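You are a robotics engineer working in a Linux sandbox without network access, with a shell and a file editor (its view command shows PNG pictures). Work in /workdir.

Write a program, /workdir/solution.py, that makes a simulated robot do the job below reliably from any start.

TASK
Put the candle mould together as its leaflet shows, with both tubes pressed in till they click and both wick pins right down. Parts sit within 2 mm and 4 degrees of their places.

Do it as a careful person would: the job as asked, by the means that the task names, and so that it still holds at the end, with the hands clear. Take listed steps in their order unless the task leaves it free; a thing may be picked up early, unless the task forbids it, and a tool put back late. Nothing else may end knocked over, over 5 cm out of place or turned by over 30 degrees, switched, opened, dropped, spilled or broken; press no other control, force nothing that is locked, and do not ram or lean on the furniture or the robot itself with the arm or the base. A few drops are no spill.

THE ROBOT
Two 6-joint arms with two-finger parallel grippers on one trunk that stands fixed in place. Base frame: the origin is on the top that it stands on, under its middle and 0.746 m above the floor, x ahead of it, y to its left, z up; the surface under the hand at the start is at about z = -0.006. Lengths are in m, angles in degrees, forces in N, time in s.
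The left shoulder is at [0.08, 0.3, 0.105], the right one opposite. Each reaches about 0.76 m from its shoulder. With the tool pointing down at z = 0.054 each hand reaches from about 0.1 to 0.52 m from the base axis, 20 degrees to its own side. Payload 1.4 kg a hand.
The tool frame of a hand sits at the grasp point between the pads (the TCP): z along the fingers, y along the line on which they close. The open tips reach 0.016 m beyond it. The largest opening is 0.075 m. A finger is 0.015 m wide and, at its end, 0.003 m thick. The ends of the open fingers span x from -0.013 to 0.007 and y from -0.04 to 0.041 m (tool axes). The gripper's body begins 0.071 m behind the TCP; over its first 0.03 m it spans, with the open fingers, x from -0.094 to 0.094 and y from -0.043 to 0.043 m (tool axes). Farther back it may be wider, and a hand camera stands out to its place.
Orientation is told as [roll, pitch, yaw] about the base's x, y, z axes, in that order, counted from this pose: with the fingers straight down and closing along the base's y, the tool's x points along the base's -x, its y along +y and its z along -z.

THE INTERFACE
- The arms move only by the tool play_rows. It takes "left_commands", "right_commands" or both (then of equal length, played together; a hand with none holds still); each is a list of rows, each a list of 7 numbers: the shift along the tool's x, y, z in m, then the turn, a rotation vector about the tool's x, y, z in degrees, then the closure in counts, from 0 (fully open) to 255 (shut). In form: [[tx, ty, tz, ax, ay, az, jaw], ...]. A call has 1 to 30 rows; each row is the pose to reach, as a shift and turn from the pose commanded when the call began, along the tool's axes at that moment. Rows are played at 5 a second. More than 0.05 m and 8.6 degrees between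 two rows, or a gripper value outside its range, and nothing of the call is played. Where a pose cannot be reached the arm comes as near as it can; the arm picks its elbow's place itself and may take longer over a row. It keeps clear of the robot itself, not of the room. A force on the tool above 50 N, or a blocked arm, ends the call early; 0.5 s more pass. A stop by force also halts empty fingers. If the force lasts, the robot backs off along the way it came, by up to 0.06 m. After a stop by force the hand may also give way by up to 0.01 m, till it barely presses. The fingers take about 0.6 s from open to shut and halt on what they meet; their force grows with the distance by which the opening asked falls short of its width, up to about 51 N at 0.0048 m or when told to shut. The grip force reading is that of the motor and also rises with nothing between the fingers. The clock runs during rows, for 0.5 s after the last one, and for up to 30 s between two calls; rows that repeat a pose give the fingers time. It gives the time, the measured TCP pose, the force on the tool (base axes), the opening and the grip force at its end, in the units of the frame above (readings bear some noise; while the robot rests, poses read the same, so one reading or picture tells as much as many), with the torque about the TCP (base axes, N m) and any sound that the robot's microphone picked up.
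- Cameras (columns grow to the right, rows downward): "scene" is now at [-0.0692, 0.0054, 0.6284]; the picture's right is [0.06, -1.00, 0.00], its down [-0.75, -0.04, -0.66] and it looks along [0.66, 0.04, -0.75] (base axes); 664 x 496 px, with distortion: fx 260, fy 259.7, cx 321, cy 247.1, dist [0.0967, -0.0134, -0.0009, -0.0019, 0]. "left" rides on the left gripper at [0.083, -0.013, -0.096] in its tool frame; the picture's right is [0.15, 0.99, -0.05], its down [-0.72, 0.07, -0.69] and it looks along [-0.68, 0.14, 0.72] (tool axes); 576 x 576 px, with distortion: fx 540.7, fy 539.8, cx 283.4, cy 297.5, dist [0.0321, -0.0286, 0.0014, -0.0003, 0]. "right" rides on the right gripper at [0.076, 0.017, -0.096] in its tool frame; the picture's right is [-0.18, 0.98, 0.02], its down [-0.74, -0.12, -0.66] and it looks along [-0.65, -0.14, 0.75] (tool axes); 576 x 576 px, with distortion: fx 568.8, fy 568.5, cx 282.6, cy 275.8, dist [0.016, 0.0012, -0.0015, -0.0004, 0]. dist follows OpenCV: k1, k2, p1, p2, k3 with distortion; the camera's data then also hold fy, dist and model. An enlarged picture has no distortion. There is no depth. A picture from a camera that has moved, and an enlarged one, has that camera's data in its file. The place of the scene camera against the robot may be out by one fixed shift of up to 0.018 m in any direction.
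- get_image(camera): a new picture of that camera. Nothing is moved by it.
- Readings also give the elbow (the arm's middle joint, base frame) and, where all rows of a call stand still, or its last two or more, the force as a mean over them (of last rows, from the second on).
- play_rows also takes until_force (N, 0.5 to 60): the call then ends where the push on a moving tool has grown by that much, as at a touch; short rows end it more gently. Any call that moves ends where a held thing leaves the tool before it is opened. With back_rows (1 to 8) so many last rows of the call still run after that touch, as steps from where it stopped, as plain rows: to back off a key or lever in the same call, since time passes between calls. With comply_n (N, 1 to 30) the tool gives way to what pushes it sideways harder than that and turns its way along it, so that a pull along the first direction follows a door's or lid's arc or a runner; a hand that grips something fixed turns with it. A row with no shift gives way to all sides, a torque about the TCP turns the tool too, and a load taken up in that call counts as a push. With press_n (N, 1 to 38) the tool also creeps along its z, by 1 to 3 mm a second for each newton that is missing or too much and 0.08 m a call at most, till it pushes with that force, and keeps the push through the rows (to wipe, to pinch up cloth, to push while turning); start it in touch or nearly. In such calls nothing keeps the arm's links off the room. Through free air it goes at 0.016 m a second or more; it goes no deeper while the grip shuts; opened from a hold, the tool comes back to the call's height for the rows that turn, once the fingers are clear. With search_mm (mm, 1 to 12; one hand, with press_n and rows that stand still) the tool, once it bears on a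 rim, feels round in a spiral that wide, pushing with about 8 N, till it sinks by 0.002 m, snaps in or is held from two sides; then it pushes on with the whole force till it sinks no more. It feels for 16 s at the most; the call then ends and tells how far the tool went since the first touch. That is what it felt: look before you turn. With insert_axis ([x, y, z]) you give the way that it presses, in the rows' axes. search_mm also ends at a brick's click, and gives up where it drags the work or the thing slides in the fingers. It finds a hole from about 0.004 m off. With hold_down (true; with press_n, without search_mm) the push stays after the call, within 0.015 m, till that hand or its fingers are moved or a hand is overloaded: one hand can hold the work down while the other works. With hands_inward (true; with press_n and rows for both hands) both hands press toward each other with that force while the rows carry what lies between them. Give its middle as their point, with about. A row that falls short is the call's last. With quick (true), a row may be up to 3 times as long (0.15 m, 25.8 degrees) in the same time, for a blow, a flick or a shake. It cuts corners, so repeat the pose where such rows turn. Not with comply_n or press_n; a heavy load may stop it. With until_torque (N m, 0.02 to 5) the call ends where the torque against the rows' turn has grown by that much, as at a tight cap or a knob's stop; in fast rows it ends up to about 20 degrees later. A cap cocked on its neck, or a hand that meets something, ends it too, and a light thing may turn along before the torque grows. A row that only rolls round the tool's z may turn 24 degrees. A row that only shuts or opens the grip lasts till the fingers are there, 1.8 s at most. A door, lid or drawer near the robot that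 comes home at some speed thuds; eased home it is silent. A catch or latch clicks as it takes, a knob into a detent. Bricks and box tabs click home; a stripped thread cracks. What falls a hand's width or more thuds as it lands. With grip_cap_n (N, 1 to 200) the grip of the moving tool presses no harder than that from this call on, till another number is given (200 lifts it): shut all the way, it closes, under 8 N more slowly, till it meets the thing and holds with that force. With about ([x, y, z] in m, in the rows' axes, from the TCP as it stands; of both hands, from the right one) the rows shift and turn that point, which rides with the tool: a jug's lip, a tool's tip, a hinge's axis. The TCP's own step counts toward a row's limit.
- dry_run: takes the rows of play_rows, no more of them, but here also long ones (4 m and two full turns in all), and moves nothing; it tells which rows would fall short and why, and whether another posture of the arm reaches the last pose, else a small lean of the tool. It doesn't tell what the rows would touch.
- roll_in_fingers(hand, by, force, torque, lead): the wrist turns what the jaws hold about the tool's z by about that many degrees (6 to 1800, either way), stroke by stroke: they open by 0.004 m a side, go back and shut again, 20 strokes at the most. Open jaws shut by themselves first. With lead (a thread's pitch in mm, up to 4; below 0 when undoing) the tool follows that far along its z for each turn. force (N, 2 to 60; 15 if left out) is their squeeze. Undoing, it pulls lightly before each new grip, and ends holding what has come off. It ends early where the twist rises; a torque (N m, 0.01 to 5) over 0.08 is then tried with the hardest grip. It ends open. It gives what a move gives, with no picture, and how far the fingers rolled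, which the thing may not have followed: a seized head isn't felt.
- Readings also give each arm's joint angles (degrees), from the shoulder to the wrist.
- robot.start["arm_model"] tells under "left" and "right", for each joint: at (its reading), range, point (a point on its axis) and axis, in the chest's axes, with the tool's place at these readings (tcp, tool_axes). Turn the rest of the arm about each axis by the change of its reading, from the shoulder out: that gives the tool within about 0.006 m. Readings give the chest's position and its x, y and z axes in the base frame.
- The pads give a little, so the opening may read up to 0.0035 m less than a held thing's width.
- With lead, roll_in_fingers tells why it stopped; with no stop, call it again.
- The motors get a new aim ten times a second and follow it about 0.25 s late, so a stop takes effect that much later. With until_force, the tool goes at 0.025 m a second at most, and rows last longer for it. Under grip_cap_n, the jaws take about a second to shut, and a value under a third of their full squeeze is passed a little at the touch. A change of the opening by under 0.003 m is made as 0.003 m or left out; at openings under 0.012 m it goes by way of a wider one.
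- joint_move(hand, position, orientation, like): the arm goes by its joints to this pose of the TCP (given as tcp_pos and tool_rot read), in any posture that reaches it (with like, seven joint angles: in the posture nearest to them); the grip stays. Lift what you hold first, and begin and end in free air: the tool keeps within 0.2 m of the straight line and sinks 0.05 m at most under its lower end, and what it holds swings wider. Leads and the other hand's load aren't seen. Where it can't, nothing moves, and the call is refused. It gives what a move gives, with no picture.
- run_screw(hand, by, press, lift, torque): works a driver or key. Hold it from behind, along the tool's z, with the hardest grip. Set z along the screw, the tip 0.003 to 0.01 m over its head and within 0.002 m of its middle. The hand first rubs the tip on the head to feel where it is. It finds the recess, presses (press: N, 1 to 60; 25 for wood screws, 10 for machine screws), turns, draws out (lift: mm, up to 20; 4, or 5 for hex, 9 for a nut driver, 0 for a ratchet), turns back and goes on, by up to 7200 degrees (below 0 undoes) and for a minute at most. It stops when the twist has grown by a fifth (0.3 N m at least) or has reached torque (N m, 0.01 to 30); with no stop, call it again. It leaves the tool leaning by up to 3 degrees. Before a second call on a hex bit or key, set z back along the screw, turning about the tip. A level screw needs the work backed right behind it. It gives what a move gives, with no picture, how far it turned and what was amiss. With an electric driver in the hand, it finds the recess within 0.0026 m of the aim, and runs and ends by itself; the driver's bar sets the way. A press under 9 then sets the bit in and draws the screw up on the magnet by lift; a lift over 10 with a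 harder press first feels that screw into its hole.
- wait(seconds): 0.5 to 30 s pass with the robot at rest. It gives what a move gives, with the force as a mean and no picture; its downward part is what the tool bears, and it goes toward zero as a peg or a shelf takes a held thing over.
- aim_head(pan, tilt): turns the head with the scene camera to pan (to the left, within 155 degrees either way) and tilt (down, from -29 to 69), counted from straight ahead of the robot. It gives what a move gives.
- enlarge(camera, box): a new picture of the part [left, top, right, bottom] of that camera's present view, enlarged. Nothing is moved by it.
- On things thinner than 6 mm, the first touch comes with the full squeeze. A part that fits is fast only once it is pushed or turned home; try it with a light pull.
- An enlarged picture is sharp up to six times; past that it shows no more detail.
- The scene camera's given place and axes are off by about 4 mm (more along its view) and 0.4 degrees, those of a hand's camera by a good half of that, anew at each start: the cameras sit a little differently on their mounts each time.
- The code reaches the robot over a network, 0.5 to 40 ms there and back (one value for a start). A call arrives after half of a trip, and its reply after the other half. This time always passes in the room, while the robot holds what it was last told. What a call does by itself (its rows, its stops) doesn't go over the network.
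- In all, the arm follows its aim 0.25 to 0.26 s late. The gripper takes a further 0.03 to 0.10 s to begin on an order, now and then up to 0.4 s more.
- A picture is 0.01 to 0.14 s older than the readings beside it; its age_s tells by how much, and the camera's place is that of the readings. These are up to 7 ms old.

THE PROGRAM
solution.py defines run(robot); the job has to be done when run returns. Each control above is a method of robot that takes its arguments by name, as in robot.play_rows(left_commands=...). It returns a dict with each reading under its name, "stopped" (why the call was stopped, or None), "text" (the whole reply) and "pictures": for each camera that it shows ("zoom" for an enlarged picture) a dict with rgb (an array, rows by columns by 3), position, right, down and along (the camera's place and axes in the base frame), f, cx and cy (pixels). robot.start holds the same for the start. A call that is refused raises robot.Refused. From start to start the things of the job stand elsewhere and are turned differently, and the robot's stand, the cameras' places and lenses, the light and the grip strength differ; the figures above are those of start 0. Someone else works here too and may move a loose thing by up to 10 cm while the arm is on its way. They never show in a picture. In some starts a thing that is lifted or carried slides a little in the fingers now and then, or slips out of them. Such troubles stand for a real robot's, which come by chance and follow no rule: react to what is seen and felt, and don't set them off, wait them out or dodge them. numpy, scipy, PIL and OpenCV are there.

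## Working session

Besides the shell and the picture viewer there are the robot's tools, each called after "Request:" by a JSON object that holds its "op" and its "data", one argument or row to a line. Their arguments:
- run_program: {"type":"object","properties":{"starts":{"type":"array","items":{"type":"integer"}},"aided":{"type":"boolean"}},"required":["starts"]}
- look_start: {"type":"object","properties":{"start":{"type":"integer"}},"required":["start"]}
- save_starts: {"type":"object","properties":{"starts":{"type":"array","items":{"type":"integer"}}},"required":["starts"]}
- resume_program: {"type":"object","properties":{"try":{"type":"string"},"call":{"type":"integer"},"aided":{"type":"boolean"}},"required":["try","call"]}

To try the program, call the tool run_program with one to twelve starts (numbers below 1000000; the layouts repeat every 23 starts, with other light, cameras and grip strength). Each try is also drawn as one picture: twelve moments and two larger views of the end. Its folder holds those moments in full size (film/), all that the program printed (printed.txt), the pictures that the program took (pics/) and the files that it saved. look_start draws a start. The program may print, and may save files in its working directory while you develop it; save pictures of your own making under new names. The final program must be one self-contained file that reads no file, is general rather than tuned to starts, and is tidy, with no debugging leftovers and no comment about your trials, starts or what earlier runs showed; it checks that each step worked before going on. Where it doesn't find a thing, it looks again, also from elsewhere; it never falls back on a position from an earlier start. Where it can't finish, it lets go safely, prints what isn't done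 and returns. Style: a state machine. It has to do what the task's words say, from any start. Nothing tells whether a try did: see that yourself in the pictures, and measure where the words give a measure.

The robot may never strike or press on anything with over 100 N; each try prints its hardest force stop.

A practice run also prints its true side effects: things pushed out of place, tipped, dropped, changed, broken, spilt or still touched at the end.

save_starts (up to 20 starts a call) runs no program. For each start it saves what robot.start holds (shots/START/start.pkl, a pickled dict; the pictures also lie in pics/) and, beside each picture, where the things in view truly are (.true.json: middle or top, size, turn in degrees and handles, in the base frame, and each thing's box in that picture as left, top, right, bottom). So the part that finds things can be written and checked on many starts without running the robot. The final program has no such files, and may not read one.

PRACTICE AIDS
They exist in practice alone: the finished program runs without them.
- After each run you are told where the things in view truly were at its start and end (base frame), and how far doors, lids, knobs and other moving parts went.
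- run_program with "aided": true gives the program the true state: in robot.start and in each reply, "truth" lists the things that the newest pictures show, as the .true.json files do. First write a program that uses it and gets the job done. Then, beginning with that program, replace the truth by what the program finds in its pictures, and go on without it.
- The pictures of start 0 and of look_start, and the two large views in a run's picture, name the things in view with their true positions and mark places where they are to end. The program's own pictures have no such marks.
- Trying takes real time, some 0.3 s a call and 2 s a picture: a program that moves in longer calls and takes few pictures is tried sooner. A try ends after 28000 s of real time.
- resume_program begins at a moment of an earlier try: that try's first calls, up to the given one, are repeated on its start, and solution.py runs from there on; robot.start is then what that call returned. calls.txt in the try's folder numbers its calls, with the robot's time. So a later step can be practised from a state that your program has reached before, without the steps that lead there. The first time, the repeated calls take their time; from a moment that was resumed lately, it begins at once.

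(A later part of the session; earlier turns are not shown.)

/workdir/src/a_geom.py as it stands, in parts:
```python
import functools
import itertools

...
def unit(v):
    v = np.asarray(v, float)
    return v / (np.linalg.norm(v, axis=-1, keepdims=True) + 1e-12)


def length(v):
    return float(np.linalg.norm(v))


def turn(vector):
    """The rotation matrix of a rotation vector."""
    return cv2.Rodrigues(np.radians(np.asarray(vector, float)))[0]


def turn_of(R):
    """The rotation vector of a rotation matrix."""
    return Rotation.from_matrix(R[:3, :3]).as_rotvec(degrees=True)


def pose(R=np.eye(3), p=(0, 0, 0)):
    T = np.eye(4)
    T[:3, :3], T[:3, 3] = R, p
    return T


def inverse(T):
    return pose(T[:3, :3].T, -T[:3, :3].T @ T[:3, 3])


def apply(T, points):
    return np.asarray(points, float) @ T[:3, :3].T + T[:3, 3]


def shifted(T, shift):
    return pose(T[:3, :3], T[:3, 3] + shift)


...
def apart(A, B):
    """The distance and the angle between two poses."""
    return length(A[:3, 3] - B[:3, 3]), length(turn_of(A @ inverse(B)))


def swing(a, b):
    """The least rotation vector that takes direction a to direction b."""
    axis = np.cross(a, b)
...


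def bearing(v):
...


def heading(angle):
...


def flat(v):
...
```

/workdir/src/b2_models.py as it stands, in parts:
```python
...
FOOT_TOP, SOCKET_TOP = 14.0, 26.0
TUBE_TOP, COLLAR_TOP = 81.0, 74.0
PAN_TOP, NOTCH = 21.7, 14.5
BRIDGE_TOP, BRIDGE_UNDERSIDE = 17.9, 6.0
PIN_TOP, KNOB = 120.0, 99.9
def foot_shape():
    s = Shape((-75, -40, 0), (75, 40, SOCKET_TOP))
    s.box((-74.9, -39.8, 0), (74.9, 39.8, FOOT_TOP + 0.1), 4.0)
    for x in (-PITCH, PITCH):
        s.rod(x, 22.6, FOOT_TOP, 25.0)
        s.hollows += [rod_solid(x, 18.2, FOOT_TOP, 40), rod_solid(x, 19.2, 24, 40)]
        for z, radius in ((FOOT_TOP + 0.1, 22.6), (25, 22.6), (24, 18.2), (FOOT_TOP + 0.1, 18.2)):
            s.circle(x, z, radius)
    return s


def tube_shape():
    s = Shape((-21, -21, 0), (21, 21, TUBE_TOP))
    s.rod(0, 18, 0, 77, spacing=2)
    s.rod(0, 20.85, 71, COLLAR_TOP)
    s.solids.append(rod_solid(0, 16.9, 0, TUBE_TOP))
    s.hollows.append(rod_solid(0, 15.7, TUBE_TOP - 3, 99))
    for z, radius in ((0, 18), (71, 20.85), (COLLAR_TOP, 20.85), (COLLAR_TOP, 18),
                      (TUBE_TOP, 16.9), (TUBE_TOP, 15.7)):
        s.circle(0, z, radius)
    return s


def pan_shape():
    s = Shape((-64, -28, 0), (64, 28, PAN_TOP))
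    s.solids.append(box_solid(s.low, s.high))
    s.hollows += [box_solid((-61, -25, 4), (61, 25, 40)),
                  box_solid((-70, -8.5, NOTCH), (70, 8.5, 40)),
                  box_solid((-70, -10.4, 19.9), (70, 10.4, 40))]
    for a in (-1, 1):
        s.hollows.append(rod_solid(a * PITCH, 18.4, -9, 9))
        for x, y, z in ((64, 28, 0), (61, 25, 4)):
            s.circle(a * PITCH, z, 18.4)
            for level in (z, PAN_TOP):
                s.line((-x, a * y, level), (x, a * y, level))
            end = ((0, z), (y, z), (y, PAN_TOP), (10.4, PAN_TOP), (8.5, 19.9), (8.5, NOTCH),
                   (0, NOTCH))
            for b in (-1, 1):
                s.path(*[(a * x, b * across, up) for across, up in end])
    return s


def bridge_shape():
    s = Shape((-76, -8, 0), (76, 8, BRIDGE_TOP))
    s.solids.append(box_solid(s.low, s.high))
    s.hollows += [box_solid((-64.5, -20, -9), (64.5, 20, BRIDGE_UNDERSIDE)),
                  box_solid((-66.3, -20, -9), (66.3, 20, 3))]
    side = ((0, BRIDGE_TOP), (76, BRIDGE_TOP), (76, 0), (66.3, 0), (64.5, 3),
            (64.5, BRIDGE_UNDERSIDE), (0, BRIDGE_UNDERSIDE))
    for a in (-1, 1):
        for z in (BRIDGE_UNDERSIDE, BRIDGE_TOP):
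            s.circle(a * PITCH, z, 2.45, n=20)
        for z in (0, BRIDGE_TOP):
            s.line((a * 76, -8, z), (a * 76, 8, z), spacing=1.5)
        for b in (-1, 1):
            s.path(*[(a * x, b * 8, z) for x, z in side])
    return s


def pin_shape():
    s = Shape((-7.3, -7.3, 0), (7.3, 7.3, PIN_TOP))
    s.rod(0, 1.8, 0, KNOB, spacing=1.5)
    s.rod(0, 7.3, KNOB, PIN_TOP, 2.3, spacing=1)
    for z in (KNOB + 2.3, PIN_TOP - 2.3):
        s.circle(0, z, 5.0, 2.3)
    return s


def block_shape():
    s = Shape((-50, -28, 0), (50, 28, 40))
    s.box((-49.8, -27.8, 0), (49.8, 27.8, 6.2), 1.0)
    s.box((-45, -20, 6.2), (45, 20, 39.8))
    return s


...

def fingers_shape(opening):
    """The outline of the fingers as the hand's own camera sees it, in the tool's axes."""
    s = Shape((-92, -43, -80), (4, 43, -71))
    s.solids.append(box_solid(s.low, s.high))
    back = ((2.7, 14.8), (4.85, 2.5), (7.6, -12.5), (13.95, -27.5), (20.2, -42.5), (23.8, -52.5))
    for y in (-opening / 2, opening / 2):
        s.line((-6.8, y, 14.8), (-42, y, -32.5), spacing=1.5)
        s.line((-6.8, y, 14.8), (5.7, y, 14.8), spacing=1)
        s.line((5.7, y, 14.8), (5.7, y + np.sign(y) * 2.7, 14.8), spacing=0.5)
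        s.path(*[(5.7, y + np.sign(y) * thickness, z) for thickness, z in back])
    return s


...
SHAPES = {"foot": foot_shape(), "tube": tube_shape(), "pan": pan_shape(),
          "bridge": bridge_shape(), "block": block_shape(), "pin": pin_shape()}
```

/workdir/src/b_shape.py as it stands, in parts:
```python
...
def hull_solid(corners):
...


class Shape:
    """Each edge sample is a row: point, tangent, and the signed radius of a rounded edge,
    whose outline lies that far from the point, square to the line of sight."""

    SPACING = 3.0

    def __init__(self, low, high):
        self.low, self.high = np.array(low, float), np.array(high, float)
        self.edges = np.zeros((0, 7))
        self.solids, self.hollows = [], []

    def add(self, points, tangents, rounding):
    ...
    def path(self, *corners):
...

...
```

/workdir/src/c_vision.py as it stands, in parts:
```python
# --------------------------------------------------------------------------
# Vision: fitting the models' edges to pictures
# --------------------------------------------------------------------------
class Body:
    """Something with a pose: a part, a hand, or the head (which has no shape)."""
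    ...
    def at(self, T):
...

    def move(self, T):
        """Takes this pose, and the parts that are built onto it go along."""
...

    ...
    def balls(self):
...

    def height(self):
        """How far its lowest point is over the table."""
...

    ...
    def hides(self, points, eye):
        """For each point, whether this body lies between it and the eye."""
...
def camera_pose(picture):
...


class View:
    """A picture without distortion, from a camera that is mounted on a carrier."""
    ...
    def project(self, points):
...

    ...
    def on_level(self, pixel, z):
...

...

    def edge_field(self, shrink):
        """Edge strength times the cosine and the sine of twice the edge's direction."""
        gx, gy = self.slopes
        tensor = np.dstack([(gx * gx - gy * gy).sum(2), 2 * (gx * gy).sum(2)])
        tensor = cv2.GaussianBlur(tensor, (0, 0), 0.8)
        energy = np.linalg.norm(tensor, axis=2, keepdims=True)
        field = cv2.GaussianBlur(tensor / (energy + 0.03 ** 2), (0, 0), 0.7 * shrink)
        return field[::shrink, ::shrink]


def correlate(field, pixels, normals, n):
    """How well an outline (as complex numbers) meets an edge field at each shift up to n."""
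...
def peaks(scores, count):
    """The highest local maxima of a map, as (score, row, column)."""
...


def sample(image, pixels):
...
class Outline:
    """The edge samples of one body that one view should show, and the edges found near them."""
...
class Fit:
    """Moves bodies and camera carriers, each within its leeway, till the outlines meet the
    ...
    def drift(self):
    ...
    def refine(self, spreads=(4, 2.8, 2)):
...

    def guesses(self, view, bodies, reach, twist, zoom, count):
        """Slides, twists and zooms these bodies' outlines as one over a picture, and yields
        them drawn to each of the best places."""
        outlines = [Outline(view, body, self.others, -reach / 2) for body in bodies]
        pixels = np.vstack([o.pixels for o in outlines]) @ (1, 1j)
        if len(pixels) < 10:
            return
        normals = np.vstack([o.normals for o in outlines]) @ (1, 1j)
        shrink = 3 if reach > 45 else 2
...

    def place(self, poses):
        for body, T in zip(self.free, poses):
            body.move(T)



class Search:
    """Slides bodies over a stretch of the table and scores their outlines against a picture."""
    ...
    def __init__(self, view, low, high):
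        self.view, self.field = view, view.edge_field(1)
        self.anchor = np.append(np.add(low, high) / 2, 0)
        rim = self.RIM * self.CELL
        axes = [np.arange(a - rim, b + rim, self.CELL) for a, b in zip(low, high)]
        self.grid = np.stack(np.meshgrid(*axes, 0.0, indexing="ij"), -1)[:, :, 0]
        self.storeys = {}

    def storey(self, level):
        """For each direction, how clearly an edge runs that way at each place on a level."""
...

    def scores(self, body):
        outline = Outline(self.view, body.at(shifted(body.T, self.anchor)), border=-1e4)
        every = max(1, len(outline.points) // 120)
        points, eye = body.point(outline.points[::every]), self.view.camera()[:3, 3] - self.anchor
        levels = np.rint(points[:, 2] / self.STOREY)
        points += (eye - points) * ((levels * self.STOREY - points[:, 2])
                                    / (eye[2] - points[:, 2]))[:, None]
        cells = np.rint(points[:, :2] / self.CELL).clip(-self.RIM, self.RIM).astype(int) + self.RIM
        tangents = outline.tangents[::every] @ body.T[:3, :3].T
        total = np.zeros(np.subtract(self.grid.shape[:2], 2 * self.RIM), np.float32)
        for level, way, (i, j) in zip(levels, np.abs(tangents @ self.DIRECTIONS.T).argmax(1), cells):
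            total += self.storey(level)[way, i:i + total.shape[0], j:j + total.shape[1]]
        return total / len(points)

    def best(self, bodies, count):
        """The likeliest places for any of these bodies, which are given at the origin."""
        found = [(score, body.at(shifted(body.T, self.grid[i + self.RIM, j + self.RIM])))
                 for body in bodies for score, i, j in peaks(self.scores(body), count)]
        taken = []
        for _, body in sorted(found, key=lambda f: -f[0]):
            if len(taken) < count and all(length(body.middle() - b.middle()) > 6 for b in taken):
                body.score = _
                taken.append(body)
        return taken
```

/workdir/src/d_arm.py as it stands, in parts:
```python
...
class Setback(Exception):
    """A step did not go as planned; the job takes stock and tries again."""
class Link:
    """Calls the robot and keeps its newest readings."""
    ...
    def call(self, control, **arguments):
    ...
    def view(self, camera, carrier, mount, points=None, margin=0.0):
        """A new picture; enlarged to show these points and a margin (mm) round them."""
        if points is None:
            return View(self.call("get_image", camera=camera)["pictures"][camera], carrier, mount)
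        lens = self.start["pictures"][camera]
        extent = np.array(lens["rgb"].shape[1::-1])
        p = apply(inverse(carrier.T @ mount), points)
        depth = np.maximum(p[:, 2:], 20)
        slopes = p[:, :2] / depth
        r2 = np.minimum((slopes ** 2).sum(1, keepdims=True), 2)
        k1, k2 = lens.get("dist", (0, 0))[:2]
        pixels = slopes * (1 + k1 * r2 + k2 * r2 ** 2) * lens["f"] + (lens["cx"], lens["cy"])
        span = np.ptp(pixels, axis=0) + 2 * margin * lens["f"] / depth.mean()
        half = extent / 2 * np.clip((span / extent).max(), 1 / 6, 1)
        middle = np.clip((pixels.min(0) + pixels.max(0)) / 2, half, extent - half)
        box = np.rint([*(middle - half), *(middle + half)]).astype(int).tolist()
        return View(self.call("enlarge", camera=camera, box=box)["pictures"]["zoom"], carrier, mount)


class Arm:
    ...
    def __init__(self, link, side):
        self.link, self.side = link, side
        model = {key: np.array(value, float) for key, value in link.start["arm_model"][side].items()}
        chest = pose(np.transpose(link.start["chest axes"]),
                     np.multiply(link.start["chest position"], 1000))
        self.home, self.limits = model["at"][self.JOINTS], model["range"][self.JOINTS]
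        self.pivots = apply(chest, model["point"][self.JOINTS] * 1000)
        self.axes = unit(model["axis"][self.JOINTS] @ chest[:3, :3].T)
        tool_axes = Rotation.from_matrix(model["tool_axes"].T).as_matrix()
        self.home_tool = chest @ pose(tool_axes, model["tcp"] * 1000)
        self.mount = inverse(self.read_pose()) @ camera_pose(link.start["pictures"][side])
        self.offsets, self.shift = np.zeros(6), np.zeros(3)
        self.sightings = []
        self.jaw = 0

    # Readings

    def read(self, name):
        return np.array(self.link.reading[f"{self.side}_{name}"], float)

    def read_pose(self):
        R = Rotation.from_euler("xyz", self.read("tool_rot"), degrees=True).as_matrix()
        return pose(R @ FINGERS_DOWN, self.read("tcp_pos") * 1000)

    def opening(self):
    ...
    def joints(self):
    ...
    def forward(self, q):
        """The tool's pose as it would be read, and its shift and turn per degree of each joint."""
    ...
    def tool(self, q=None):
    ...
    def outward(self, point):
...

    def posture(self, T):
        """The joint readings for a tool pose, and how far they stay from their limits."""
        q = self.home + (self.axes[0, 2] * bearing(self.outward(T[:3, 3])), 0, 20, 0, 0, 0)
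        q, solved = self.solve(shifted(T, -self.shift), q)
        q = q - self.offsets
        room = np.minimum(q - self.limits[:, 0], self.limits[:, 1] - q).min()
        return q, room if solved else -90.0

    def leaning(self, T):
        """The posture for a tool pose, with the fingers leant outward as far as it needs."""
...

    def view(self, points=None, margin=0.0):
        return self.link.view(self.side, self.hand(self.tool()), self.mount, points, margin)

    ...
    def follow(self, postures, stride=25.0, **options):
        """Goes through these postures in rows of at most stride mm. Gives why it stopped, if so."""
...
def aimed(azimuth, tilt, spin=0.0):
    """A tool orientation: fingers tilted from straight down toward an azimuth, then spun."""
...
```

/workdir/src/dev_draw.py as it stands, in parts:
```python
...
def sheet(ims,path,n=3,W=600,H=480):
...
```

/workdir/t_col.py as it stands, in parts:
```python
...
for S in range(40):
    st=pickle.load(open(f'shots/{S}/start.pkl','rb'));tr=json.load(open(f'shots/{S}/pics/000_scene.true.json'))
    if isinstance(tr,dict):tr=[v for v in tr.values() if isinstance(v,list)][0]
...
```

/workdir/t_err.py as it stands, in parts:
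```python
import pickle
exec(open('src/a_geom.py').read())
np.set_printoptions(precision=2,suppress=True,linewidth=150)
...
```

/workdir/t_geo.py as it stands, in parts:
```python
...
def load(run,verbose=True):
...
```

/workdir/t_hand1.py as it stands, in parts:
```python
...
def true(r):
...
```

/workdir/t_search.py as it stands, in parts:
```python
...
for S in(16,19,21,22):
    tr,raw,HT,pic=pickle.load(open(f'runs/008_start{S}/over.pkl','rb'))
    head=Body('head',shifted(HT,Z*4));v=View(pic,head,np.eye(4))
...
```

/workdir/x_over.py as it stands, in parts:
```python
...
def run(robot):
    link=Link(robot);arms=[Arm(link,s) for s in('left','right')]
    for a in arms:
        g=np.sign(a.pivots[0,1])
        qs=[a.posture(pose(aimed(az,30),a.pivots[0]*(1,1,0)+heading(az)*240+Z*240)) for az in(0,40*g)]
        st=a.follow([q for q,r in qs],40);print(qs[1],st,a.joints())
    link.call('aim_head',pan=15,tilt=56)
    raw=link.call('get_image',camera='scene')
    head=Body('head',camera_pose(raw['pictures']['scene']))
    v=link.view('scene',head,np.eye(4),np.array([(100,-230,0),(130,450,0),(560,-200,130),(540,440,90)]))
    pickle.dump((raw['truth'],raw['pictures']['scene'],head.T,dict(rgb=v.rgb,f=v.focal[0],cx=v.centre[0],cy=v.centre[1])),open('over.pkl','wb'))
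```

```bash
cd /workdir
python3 - <<'EOF'
import re
s=open('src/a_geom.py').read()
s=s.replace("import functools\n","import collections\nimport copy\nimport functools\n")
s+='''

def slant(T):
    """How far a pose's z axis is from upright."""
    return length(swing(T[:3, 2], Z)) if T[2, 2] > -0.9999 else 180.0
'''
open('src/a_geom.py','w').write(s)

s=open('src/b_shape.py').read()
s=s.replace('''    def __init__(self, low, high):
        self.low, self.high = np.array(low, float), np.array(high, float)
''','''    def __init__(self, low, high, spot=None, colour=None):
        self.low, self.high = np.array(low, float), np.array(high, float)
        self.spot, self.colour = spot, colour
''').replace('''square to the line of sight."""''','''square to the line of sight.
    The spot is a point that shows the part's colour: ranges of hue, saturation and value."""''')
open('src/b_shape.py','w').write(s)

s=open('src/b2_models.py').read()
s=s.replace("Shape((-75, -40, 0), (75, 40, SOCKET_TOP))","Shape((-75, -40, 0), (75, 40, SOCKET_TOP), (0, 25, 14), ((175, 245), (0.12, 1), (0, 1)))")
s=s.replace("Shape((-21, -21, 0), (21, 21, TUBE_TOP))","Shape((-21, -21, 0), (21, 21, TUBE_TOP), (0, 0, 80), ((-90, 270), (0, 0.35), (0, 1)))")
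s=s.replace("Shape((-64, -28, 0), (64, 28, PAN_TOP))","Shape((-64, -28, 0), (64, 28, PAN_TOP), (0, 0, 4), ((-5, 40), (0.4, 1), (0.2, 1)))")
s=s.replace("Shape((-76, -8, 0), (76, 8, BRIDGE_TOP))","Shape((-76, -8, 0), (76, 8, BRIDGE_TOP), (0, 0, 16), ((10, 55), (0.2, 0.7), (0.45, 1)))")
s=s.replace("Shape((-7.3, -7.3, 0), (7.3, 7.3, PIN_TOP))","Shape((-7.3, -7.3, 0), (7.3, 7.3, PIN_TOP), (0, 0, 112), ((-25, 22), (0.52, 1), (0, 1)))")
s=s.replace("Shape((-50, -28, 0), (50, 28, 40))","Shape((-50, -28, 0), (50, 28, 40), (0, 0, 40), ((5, 45), (0.35, 1), (0, 1)))")
s=s.replace('''def fingers_shape(''','''def leaflet_shape(width):
    """A leaflet's stand, from the middle of its front edge."""
    s = Shape((0, -width / 2, 0), (180, width / 2, 290))
    gable = ((0, 0), (95, 290), (180, 0))
    s.solids.append(hull_solid([(x, y, z) for x, z in gable for y in (-width / 2, width / 2)]))
    for y in (-width / 2, width / 2):
        s.path(*[(x, y, z) for x, z in gable])
    return s


def fingers_shape(''')
open('src/b2_models.py','w').write(s)

s=open('src/c_vision.py').read()
s=s.replace('''    def edge_field(''','''    def shows(self, colour, points):
        """For each point, whether the picture has this colour there."""
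        rgb = sample(np.exp(self.tone) - 60, self.project(points)) / 255
        hsv = cv2.cvtColor(rgb.reshape(1, -1, 3).clip(0, 1), cv2.COLOR_RGB2HSV).reshape(rgb.shape)
        hsv[..., 0] = (hsv[..., 0] + 90) % 360 - 90
        low, high = np.transpose(colour)
        return ((hsv >= low) & (hsv <= high)).all(-1)

    def edge_field(''')
s=s.replace("                body.score = _\n","")
s=s.replace('''        self.storeys = {}
''','''        self.storeys, self.tints = {}, {}
''')
s=s.replace('''    def scores(self, body):''','''    def tint(self, colour, height):
        if (colour, height) not in self.tints:
            self.tints[colour, height] = self.view.shows(colour, self.grid + Z * height)
        return self.tints[colour, height]

    def window(self, point):
        """The part of a map that a point of a body passes over."""
        first = np.rint(point[:2] / self.CELL).clip(-self.RIM, self.RIM).astype(int) + self.RIM
        return tuple(slice(i, i + n - 2 * self.RIM) for i, n in zip(first, self.grid.shape))

    def scores(self, body):''')
a=s.index("        cells = np.rint(points[:, :2] / self.CELL)");b=s.index("    def best(self")
s=s[:a]+'''        ways = np.abs(outline.tangents[::every] @ body.T[:3, :3].T @ self.DIRECTIONS.T).argmax(1)
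        total = sum(self.storey(level)[way][self.window(point)]
                    for level, way, point in zip(levels, ways, points))
        spot = body.point(body.shape.spot)
        tint = self.tint(body.shape.colour, round(spot[2]))[self.window(spot)]
        return total / len(points) * (0.6 + 0.4 * tint)

'''+s[b:]
a=s.index("    def guesses(self");b=s.index("    def place(self")
s=s[:a]+'''    def guesses(self, view, reach, twist, zoom, count):
        """Slides (by up to reach mm), twists and zooms a view's outlines as one over its
        picture, and gives them drawn to each of the best places."""
        bodies = [body for v, body in self.pairs if v is view]
        depth = np.mean([length(body.middle() - view.camera()[:3, 3]) for body in bodies])
        reach = reach * view.focal[0] / max(depth, 120)
        outlines = [Outline(view, body, self.others, -reach / 2) for body in bodies]
        pixels = np.vstack([o.pixels for o in outlines]) @ (1, 1j)
        if len(pixels) < 10:
            return []
        normals = np.vstack([o.normals for o in outlines]) @ (1, 1j)
        shrink = 3 if reach > 45 else 2
        n, field = int(reach / shrink) + 1, view.edge_field(shrink)
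        middle, found = pixels.mean(), []
        stride = 2.2 * shrink / np.abs(pixels - middle).max()
        grids = [np.arange(-round(r / stride), round(r / stride) + 1) * stride
                 for r in (zoom, np.radians(twist))]
        squares = np.linspace(-1, 1, 2 * n + 1) ** 2
        for grow, angle in itertools.product(*grids):
            moved = middle + (pixels - middle) * np.exp(grow + 1j * angle)
            scores = correlate(field, moved / shrink, normals * np.exp(1j * angle), n)
            scores -= 0.02 * (squares[:, None] + squares)
            found += [(score, moved + complex(column - n, row - n) * shrink)
                      for score, row, column in peaks(scores, count)]
        taken = []
        for _, moved in sorted(found, key=lambda f: -f[0]):
            if len(taken) < count and all(np.abs(moved - t).mean() > 3 * shrink for t in taken):
                taken.append(moved)
        cuts = np.cumsum([len(o.points) for o in outlines])
        wanted = [np.split(((moved - pixels) * normals.conj()).real, cuts) for moved in taken]
        return [[o.drawn_by(offsets) for o, offsets in zip(outlines, parts)] for parts in wanted]

    def acquire(self, reach, twist=0.0, zoom=0.0, count=2):
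        """Like refine, from the best of several rough matches."""
        views = dict.fromkeys(view for view, _ in self.pairs)
        guesses = [self.guesses(view, reach, twist, zoom, count) for view in views]
        trials = [[]] + sum(guesses, [])
        trials += [a[0] + b[0] for a, b in itertools.combinations(filter(None, guesses), 2)]
        start, results = [body.T for body in self.free], []
        for outlines in trials:
            self.place(start)
            for _ in range(4):
                self.step(outlines, 1000)
            score = self.refine() - 0.001 * (self.stiffness * self.drift() ** 2).sum()
            results.append((score, [body.T for body in self.free]))
        self.place(max(results, key=lambda result: result[0])[1])
        return self.refine((1.5,))

'''+s[b:]
open('src/c_vision.py','w').write(s)

s=open('src/d_arm.py').read()
s=s.replace("        self.sightings = []\n","")
s=s.replace('''    # Readings
''','''    def find_mount(self, picture):
        """Corrects the camera's place on the hand by where it sees the fingers."""
        camera = Body("camera", self.mount)
        fingers = Body("fingers", np.eye(4), fingers_shape(self.opening()))
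        fit = Fit([(View(picture, camera, np.eye(4)), fingers)], {camera: (2.5, 0.25)})
        if fit.acquire(7, zoom=0.04, count=3) > 0.5:
            self.mount = camera.T

    # Readings
''')
s=s.replace('''    def view(self, points=None, margin=0.0):
        return self.link''','''    def parked(self):
        aside = 40 * np.sign(self.pivots[0, 1])
        place = flat(self.pivots[0]) + self.shift + (heading(aside) + Z) * 240
        return self.posture(pose(aimed(aside, 30), place))[0]

    def viewpoints(self, target, distances):
        """Postures in which the camera has a point in view, clear of the fingers."""
        ahead = bearing(self.outward(target))
        sight = self.mount[:3, :3] @ unit((0, -0.2, 1))
        for aside, tilt, spin, distance in itertools.product(
                (-40, -20, 0, 20, 40), (12, 24, 36), range(-90, 91, 30), distances):
            R = aimed(ahead + aside, tilt, spin)
            q, room = self.posture(pose(R, target - R @ (self.mount[:3, 3] + sight * distance)))
            if room > 5 and length(flat(self.tool(q)[:3, 3] - self.pivots[0])) > 190:
                yield q

    def view(self, points=None, margin=0.0):
        return self.link''')
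open('src/d_arm.py','w').write(s)
EOF
cat > src/e_bench.py <<'EOF'


# --------------------------------------------------------------------------
# The bench: what stands where
# --------------------------------------------------------------------------

KIT = {"foot": 1, "tube": 2, "block": 1, "pan": 1, "bridge": 1, "pin": 2}
TABLE = ((80, -230), (560, 430))          # the stretch that the hands can work on
ON_TABLE = ((5, 5, 0.05), (0.02, 0.02, 4))
STANDING_PIN = ((5, 5, 1), (3, 3, 0.02))
SEEN = 0.52                               # the support of a part that is really there


def rests(kind, size):
    """The ways in which a part may stand at the origin."""
    if kind == "pin":
        leans = itertools.product((-4, -2, 0, 2, 4), (-2, 2), (0,))
        poses = [pose(turn(lean), Z * 5.5) for lean in leans]
    else:
        poses = [pose(turn(Z * yaw)) for yaw in range(0, 180, 180 if kind == "tube" else 3)]
    return [Body(kind, T, SHAPES[kind], size) for T in poses]


def leaflets_in(view):
    """The leaflets that stand on the table: large, white, printed, with a long lower edge."""
    hsv = cv2.cvtColor(view.rgb, cv2.COLOR_RGB2HSV)
    white = ((hsv[..., 1] < 64) & (hsv[..., 2] > 165)).astype(np.uint8)
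    joined = cv2.morphologyEx(white, cv2.MORPH_CLOSE, np.ones((5, 5)))
    joined = cv2.morphologyEx(joined, cv2.MORPH_OPEN, np.ones((3, 3)))
    for contour in cv2.findContours(joined, cv2.RETR_EXTERNAL, cv2.CHAIN_APPROX_SIMPLE)[0]:
        hull = cv2.approxPolyDP(cv2.convexHull(contour), 2.5, True)[:, 0]
        if len(hull) < 3 or cv2.contourArea(hull) < 4000:
            continue
        if white[cv2.fillConvexPoly(np.zeros_like(white), hull, 1) > 0].mean() > 0.93:
            continue
        ends = max(zip(hull, np.roll(hull, -1, axis=0)), key=lambda side: side[0][0] - side[1][0])
        right, left = (view.on_level(end, 0) for end in ends)
        if 200 < length(left - right) < 600 and 300 < (left + right)[0] / 2 < 900:
            T = pose(turn(Z * (bearing(left - right) - 90)), (left + right) / 2)
            yield Body("leaflet", T, leaflet_shape(length(left - right) + 10))


class Bench:
    """The room's frame is that of the scene camera, with the table at z = 0."""

    def __init__(self, link, arms):
        self.link, self.arms = link, arms
        self.head = None
        self.parts, self.leaflets = [], []

    def of(self, kind):
        return [part for part in self.parts if part.kind == kind]

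    @property
    def foot(self):
        return self.of("foot")[0]

    def mould(self):
        return [self.foot] + self.foot.riders

    def loose(self):
        return [part for part in self.parts if part not in self.mould()]

    def things(self):
        """All that may hide something."""
        return self.parts + [body for arm in self.arms for body in arm.bodies()]

    def view(self, points=None, margin=0.0):
        return self.link.view("scene", self.head, np.eye(4), points, margin)

    def overview(self):
        (x0, y0), (x1, y1) = TABLE
        corners = np.array([(x0 + 20, y0, 0), (x0 + 50, y1 + 20, 0), (x1, y0, 130), (x1, y1, 90)])
        return Search(self.view(corners), *TABLE)

    def rescale(self, factor, cameras=()):
        """Stretches all that the scene camera has seen, which its pictures can't tell apart."""
        under = flat(self.head.T[:3, 3])
        for body in [self.head, *self.parts, *self.leaflets, *cameras]:
            body.T = shifted(body.T, (factor - 1) * (body.T[:3, 3] - under))
            body.size *= factor

    # Finding things

    def first_look(self):
        """Aims the head, and finds the leaflets, the foot and the kit's size."""
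        self.link.call("aim_head", pan=15, tilt=56)
        picture = self.link.call("get_image", camera="scene")["pictures"]["scene"]
        self.head = Body("head", shifted(camera_pose(picture), Z * 5))
        self.leaflets = list(leaflets_in(View(picture, self.head, np.eye(4))))
        feet = [foot for size in (0.92, 0.96, 1.0, 1.04, 1.08) for foot in rests("foot", size)]
        for foot in self.overview().best(feet, 3):
            view = self.view(foot.corners(), 15)
            if Fit([(view, foot)], {foot: ((9, 9, 15), ON_TABLE[1])}).acquire(6, 2, 0.03) > SEEN:
                eye = self.head.T[:3, 3]
                stretch = eye[2] / (eye[2] - foot.T[2, 3])
                foot.T = pose(foot.T[:3, :3], eye + stretch * (foot.T[:3, 3] - eye))
                foot.size *= stretch
                self.parts = [foot]
                return
        raise Setback("the mould's foot isn't in sight")

    def confirm(self, part, look=None):
        """Looks closely for a part near its supposed place; if it is there, corrects the place."""
        bodies, before = [part] + part.riders, part.T
        view = (look or self.view)(np.vstack([body.corners() for body in bodies]), 15)
        leeway = STANDING_PIN if part.kind == "pin" and slant(part.T) < 30 else ON_TABLE
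        fit = Fit([(view, body) for body in bodies], {part: leeway}, self.things())
        support = fit.acquire(6, 3)
        trace("confirm", part.kind, support, part.T[:3, 3], views=[view], bodies=bodies, others=fit.others)
        if support > SEEN:
            return True
        part.move(before)
        return False

    def find(self, kind, search, look=None):
        """Adds a part of this kind, if the search shows one that isn't known yet."""
        for part in search.best(rests(kind, self.foot.size), 6):
            if any(part.gap(other) < -1 or length(part.middle() - other.middle()) < 12
                   for other in self.parts + self.leaflets):
                continue
            if self.confirm(part, look):
                self.parts.append(part)
                return True
        return False

    def survey(self):
        """Checks that all is where it was, and searches for what isn't."""
        self.confirm(self.foot)
        for part in self.loose():
            if not self.confirm(part):
                self.parts.remove(part)
        missing = [kind for kind, count in KIT.items() for _ in range(count - len(self.of(kind)))]
        if missing:
            search = self.overview()
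            for kind in missing:
                self.find(kind, search)

    # Calibration

    def calibrate(self, sightings):
        """Learns each arm's offsets and shift, and the true size of things, from sightings:
        (arm, joint readings, view from its hand)."""
        views = [view for _, _, view in sightings]
        close_ups = [(self.view(part.corners(), 15), part) for part in self.parts]
        leeways = {part: STANDING_PIN if part.kind == "pin" else ON_TABLE for part in self.parts}
        leeways.update({view.carrier: (6, 3) for view in views})
        leeways[self.head] = ((0.01, 0.01, 5), (0.4, 0.4, 0.001))
        fit = Fit(close_ups + list(itertools.product(views, self.parts)), leeways, self.parts)
        support = fit.refine()
        trace("bundle", support, fit.drift()[-6:], views=views, bodies=self.parts, others=self.parts)
        cameras = [Body("camera", view.camera()) for view in views]
        weights = 1 / np.array([1, 1, 1, 0.25, 0.25, 0.25])
        priors = 1 / np.array(2 * [1, 1, 1, 3, 3, 3, 10, 10, 6] + [0.02])
        for _ in range(3):
            known = np.concatenate([[*arm.offsets, *(arm.shift - Z * 5)] for arm in self.arms])
            A, b = [np.diag(priors)], [-priors * np.append(known, 0)]
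            for (arm, q, _), camera in zip(sightings, cameras):
                seen, model = camera.T @ inverse(arm.mount), arm.tool(q)
                J, i = np.zeros((6, 19)), 9 * self.arms.index(arm)
                J[:, i:i + 9] = np.hstack([arm.forward(q + arm.offsets)[1], np.eye(6, 3)])
                J[:3, 18] = flat(self.head.T[:3, 3]) - camera.T[:3, 3]
                A.append(weights[:, None] * J)
                b.append(weights * [*(seen - model)[:3, 3], *turn_of(seen @ inverse(model))])
            step = np.linalg.lstsq(np.vstack(A), np.concatenate(b), rcond=None)[0]
            for arm, change in zip(self.arms, step[:18].reshape(2, 9)):
                arm.offsets, arm.shift = arm.offsets + change[:6], arm.shift + change[6:]
            self.rescale(1 + step[18], cameras)
        trace("calibrated", self.foot.size, [(arm.offsets, arm.shift) for arm in self.arms], "rms", np.sqrt(np.mean(np.square(b[1:]), 0)) / weights)

    # Measuring at the mould

    def track(self, part, viewers, reach):
        """Measures the mould and a part at it, which may be reach mm from where it is thought
        to be, in pictures from the head and from these arms. Tells whether the part is seen."""
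        mould = [body for body in self.mould() if body is not part]
        others = self.things()
        points = np.vstack([body.corners() for body in mould + [part]])
        views, leeways = [self.view(points, 8)], {self.foot: ON_TABLE}
        fit = Fit([(views[0], body) for body in mould], leeways, others)
        support = fit.acquire(8, 3) if reach else fit.refine()
        if support < SEEN - 0.1:
            fit.place(fit.priors)
            raise Setback("the mould isn't where it was")
        supports = [support]
        for arm in viewers:
            view = arm.view(points, 8)
            fit = Fit([(view, body) for body in mould], {view.carrier: (2, 0.6)}, others)
            support = fit.acquire(8, 1, 0.015, 1 + bool(reach))
            supports.append(support)
            if support > SEEN - 0.1 and sum(fit.count.values()) > 80:
                views.append(view)
                leeways[view.carrier] = (2, 0.6)
        fit = Fit([(view, part) for view in views], {part: (4, 4)}, others)
        support = fit.acquire(reach, 5) if reach else fit.refine()
        leeways.update({body: (0.4, 0.3) for body in mould if body.kind in ("pan", "bridge")})
        Fit(list(itertools.product(views, mould + [part])), {**leeways, part: (2, 2)},
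            others).refine((1.5,))
        trace("track", part.kind, support, np.array(list(fit.support.values())), list(fit.count.values()), "mould", np.array(supports), views=views, bodies=mould + [part], others=others)
        return support > SEEN - 0.1
EOF
cat > src/f_plan.py <<'EOF'


# --------------------------------------------------------------------------
# Planning: grips, viewpoints and ways that keep clear of things
# --------------------------------------------------------------------------

# height: of the grasp point on the part; width: between the pads; wide, loose: the opening to
# take it and to let it go; tilts: of the fingers; entry: how far over its seat it first meets it
Handling = collections.namedtuple("Handling", "height width wide loose tilts entry play")
HANDLING = {"tube": Handling(70, 41.7, 66, 56, (0, 8, 16), 12, 0.8),
            "pan": Handling(19, 56, 75, 68, (0, 8, 16, 24, -8, -16), 7, 0.6),
            "bridge": Handling(19, 16, 36, 27, (0, 8, 16, 24, -8, -16), 13, 0.8),
            "pin": Handling(113, 14.6, 34, 28, (26, 32, 38, 44), 100, 0.45)}
ROUND = ("tube", "pin")


def likenesses(kind, T):
    """The poses that look the same as this one."""
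    return [T @ pose(turn(Z * spin)) for spin in range(0, 360, 15 if kind in ROUND else 180)]


class Planner:
    def __init__(self, bench):
        self.bench = bench

    def other(self, arm):
        return next(other for other in self.bench.arms if other is not arm)

    def obstacles(self, *ignored):
        return [body for body in self.bench.parts + self.bench.leaflets if body not in ignored]

    @staticmethod
    def clearance(bodies, obstacles):
        return min((body.gap(obstacle) for body in bodies for obstacle in obstacles), default=99)

    def hidden(self, points, bodies, eye=None):
        """The share of the points that these bodies hide, from the head if no eye is given."""
        eye = self.bench.head.T[:3, 3] if eye is None else eye
        return float(np.any([body.hides(points, eye) for body in bodies], axis=0).mean())

    # Ways

    def ways(self, arm, start, goal):
        """Ways between two postures, the lowest and most direct first."""
        yield [goal]
        ends = [arm.tool(start), arm.tool(goal)]
        top = max(T[2, 3] for T in ends)
        for rise, draw in ((0, 0), (0, 60), (35, 0), (35, 60), (0, 120), (70, 0), (70, 60),
                           (110, 0), (110, 80), (160, 40), (160, 120)):
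            over = [shifted(T, Z * (min(top + rise, 290) - T[2, 3])) for T in ends]
            drawn = [shifted(T, -arm.outward(T[:3, 3]) * min(draw, arm.radius(T) - 190))
                     for T in over]
            way = [arm.leaning(T) for T in [over[0], *drawn[:2 * bool(draw)], over[1]]]
            if all(q is not None for q in way):
                yield way + [goal]

    def travel(self, arm, goal, held=None, margin=22.0):
        """Takes an arm to a posture on a way that keeps a margin, less near the way's ends."""
        obstacles = self.obstacles(held) + self.other(arm).bodies()
        start = arm.joints()
        in_hand = inverse(arm.tool()) @ held.T if held else None

        def room(q):
            bodies = arm.bodies(q) + ([held.at(arm.tool(q) @ in_hand)] if held else [])
            return min(self.clearance(bodies, obstacles), *[body.height() for body in bodies])

        ends = [(arm.tool(q), room(q)) for q in (start, goal)]

        def lack(way, limit):
            worst = 0.0
            for a, b in zip([start] + way, way):
                shift, angle = apart(arm.tool(a), arm.tool(b))
                for q in np.linspace(a, b, int(max(shift, 2 * angle) / 18) + 2)[1:]:
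                    wanted = min(gap - 2 + 0.2 * apart(arm.tool(q), T)[0] for T, gap in ends)
                    worst = max(worst, min(margin, wanted) - room(q))
                    if worst >= limit:
                        return worst
            return worst

        best, least = None, 0.6 * margin
        for way in self.ways(arm, start, goal):
            lacking = lack(way, least)
            if lacking < least:
                best, least = way, lacking
            if least == 0:
                break
        if best is None:
            raise Setback(f"the {arm.side} arm has no clear way")
        trace("travel", arm.side, len(best), least, [e[1] for e in ends], goal)
        stopped = arm.follow(best, 22 if held else 35)
        if held:
            held.T = arm.tool() @ in_hand
        if stopped:
            raise Setback(f"the {arm.side} arm was stopped on its way: {stopped}")

    def park(self, arm):
        if np.abs(arm.joints() - arm.parked()).max() > 8:
            self.travel(arm, arm.parked())

    # Viewpoints

    def tour(self, arm, count):
        """Postures as unlike each other as can be, from which a hand sees the foot."""
        free = [q for q in arm.viewpoints(self.bench.foot.middle(), (280, 380))
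                if arm.bodies(q)[0].height() > 120
                and self.clearance(arm.bodies(q), self.obstacles()) > 55]
        chosen = [arm.parked()]
        while free and len(chosen) <= count:
            chosen.append(max(free, key=lambda q: min(length((q - c) * (2, 2, 2, 1, 1, 1))
                                                      for c in chosen)))
        return sorted(chosen[1:], key=lambda q: q[5])

    def lookout(self, arm, points, busy):
        """A posture from which a hand sees these points from another side than the head does,
        and is out of the way of the busy bodies."""
        target = points.mean(0)
        from_head = unit(self.bench.head.T[:3, 3] - target)
        shown = np.vstack([points, self.bench.foot.balls()[0][::4]])
        ranked = []
        for q in arm.viewpoints(target, (260, 320, 380)):
            eye = apply(arm.tool(q), arm.mount[:3, 3])
            cost = abs(unit(eye - target) @ from_head) + length(eye - target) / 600
            ranked.append((cost + 2 * self.hidden(points, busy + self.bench.loose(), eye), q))
        for _, q in sorted(ranked, key=lambda entry: entry[0]):
            bodies = arm.bodies(q)
            if (bodies[0].height() > 110 and self.clearance(bodies, busy) > 45
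                    and self.clearance(bodies, self.obstacles()) > 28
                    and self.hidden(shown, bodies) < 0.05):
                return q
        return None

    # Grips

    def cost(self, arm, part, grip, rise, opening, obstacles):
        """How awkward it is to hold a part at its place and this far over it."""
        T = part.T @ grip
        if T[:3, 0] @ arm.outward(T[:3, 3]) > 0.5:
            return np.inf
        (low, room), (high, high_room) = arm.posture(T), arm.posture(shifted(T, Z * rise))
        room = min(room, high_room)
        if room < 1.5:
            return np.inf
        bodies = arm.bodies(low, opening)
        gap = self.clearance(bodies + arm.bodies(high, opening), obstacles)
        if gap < 1.5:
            return np.inf
        wrist = (low - arm.home)[4:]
        return (3 / min(room, 10) + 10 / min(gap, 25) + wrist @ wrist / 100 ** 2
                + self.hidden(part.balls()[0], bodies))

    def placing(self, arm, part, grip, seat):
        """The least awkward way to bring a part that is held so to its seat: cost and pose."""
        how = HANDLING[part.kind]
        options = [(self.cost(arm, part.at(T), grip, how.entry * part.size + 14, how.loose,
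                              self.obstacles(part)), T) for T in likenesses(part.kind, seat)]
        return min(options, key=lambda option: option[0])

    def grasps(self, part, seat):
        """The ways to take a part to its seat: cost, arm, and the tool's pose on the part."""
        how = HANDLING[part.kind]
        for arm, tilt in itertools.product(self.bench.arms, how.tilts):
            grip = pose(aimed(0, tilt), Z * how.height * part.size)
            cost = self.placing(arm, part, grip, seat)[0] + abs(tilt) / 25
            if cost < np.inf:
                for spun in likenesses(part.kind, np.eye(4)):
                    taking = self.cost(arm, part, spun @ grip, 10, how.wide, self.obstacles(part))
                    if taking < np.inf:
                        yield cost + taking, arm, spun @ grip
EOF
python3 - <<'EOF'
s=open('/workdir/src/d_arm.py').read()
s=s.replace("length(flat(self.tool(q)[:3, 3] - self.pivots[0])) > 190","self.radius(self.tool(q)) > 190")
s=s.replace('''    def posture(self, T):''','''    def radius(self, T):
        return length(flat(T[:3, 3] - self.pivots[0] - self.shift))

    def posture(self, T):''')
open('/workdir/src/d_arm.py','w').write(s)
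EOF
cat > src/dev_trace.py <<'EOF'


import pickle, time
np.set_printoptions(precision=2, suppress=True, linewidth=200, legacy='1.25')
_N=[0,time.time(),None]
def _fmt(a):
    if isinstance(a,(float,np.floating)): return '%.2f'%a
    if isinstance(a,(list,tuple)): return '['+' '.join(_fmt(x) for x in a)+']'
    return str(a)
def trace(*args,views=(),bodies=(),others=()):
    tag=''
    if views:
        _N[0]+=1; tag=' <%03d>'%_N[0]
        sheet([draw(v,bodies,others) for v in views],'t%03d.jpg'%_N[0],min(3,len(views)),640,560)
    open('trace.txt','a').write('%4d %4.0f '%(_N[2].n if _N[2] else 0,time.time()-_N[1])+' '.join(_fmt(a) for a in args)+tag+'\n')
_call=Link.call
def _traced(self,control,**k):
    _N[2]=self; self.n=getattr(self,'n',0)+1
    r=_call(self,control,**k)
    if r.get('truth'): self.truth=r['truth']
    extra=[x for x in r if not x.startswith(('left_','right_','chest','head')) and x not in('t','text','pictures','stopped','truth')]
    if r.get('stopped') or extra: trace('  !!',control,r.get('stopped'),[(x,r[x]) for x in extra])
    open('texts.txt','a').write('#%d %s %s\n%s\n'%(self.n,control,{a:b for a,b in k.items() if 'commands' not in a},r['text']))
    return r
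Link.call=_traced
EOF
cat > build.sh <<'EOF'
#!/bin/bash
# usage: build.sh [extra files appended]  (dev build with tracing);  build.sh final
cd /workdir
SRC="src/a_geom.py src/b_shape.py src/b2_models.py src/c_vision.py src/d_arm.py $(ls src/e_*.py src/f_*.py src/g_*.py 2>/dev/null)"
if [ "$1" = final ]; then cat $SRC | grep -v '^ *trace(' > solution.py
else cat $SRC src/dev_draw.py src/dev_trace.py "$@" > solution.py; fi
python3 -c "import ast;ast.parse(open('solution.py').read())"
EOF
./build.sh; cat > t_leaf.py <<'EOF'
import json
exec(open('solution.py').read())
def rep(S,p,tr):
    v=View(p,Body('h',shifted(camera_pose(p),Z*5)),np.eye(4));o=[]
    for b in leaflets_in(v):
        best=None
        for t in tr:
            if'leaflet'in t['name']:
                f=flat(np.multiply(t['centre'],1000))-heading(t['yaw']+90)*t['size'][1]*500
                if length(f-b.T[:3,3])<200:best='%s d=%s yaw%.0f w%.0f'%(t['name'][:3],(apply(inverse(b.T),f)[:2]).round(),t['yaw']+90-bearing(b.T[:3,0]),b.shape.high[1]*2-t['size'][0]*1000)
        o.append(best or 'FALSE %s'%b.T[:3,3])
    print(S,o)
for S in(16,19,21,22):
    tr,raw,HT,pic=pickle.load(open(f'runs/008_start{S}/over.pkl','rb'));rep(S,raw,tr)
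for S in range(0,40,2):
    st=pickle.load(open(f'shots/{S}/start.pkl','rb'));tr=json.load(open(f'shots/{S}/pics/000_scene.true.json'))
    if isinstance(tr,dict):tr=[v for v in tr.values() if isinstance(v,list)][0]
    rep(S,st['pictures']['scene'],tr)
EOF
python3 t_leaf.py
```

```text
16 ['FALSE [523.56  64.8    0.  ]', 'clo d=[ 5. 35.] yaw-4 w-61']
19 ['clo d=[-21. -91.] yaw1 w-184', 'FALSE [531.62  91.15   0.  ]']
21 ['FALSE [476.92 136.61   0.  ]', 'clo d=[ 5. 47.] yaw-2 w-57']
22 ['FALSE [548.81 119.43   0.  ]', 'clo d=[ -8. -39.] yaw2 w-76']
0 ['can d=[-14.  -8.] yaw1 w11', 'FALSE [ 586.72 -407.19    0.  ]']
2 ['FALSE [494.82  53.46   0.  ]']
4 ['FALSE [528.93  73.6    0.  ]', 'FALSE [862.57 852.93   0.  ]']
6 ['FALSE [ 706.66 -381.02    0.  ]', 'can d=[-25. -10.] yaw-0 w24']
8 ['FALSE [510.66  39.25   0.  ]', 'FALSE [771.27 857.33   0.  ]', 'FALSE [332.55 883.11   0.  ]']
10 ['FALSE [492.7   53.14   0.  ]', 'FALSE [ 350.65 1003.35    0.  ]']
12 ['can d=[-22.   6.] yaw-0 w-49']
14 ['FALSE [506.5   46.39   0.  ]']
16 ['FALSE [523.85  65.18   0.  ]']
18 ['FALSE [ 693.32 -651.63    0.  ]', 'can d=[-16.  41.] yaw0 w-63']
20 ['FALSE [880.49 895.81   0.  ]', 'FALSE [542.54 102.88   0.  ]']
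22 ['clo d=[-142.  141.] yaw-59 w-121', 'clo d=[ 63. 189.] yaw-45 w-208', 'can d=[-16.  13.] yaw-0 w-22']
24 ['FALSE [543.96   7.81   0.  ]']
26 ['FALSE [ 570.55 1080.03    0.  ]', 'FALSE [544.79  87.13   0.  ]']
28 ['FALSE [ 323.39 1041.47    0.  ]', 'FALSE [ 737.42 -693.97    0.  ]', 'FALSE [552.64  24.28   0.  ]']
30 ['FALSE [546.17  31.82   0.  ]', 'FALSE [318.91 894.09   0.  ]']
32 ['clo d=[-81. 177.] yaw-59 w12', 'can d=[-18.  -2.] yaw-1 w15']
34 ['FALSE [852.01 862.17   0.  ]', 'FALSE [527.89  18.83   0.  ]']
36 ['FALSE [ 767.81 -431.98    0.  ]', 'can d=[-29.   9.] yaw-0 w-15']
38 ['can d=[-7. -9.] yaw-1 w12', 'FALSE [866.66 834.89   0.  ]']
```

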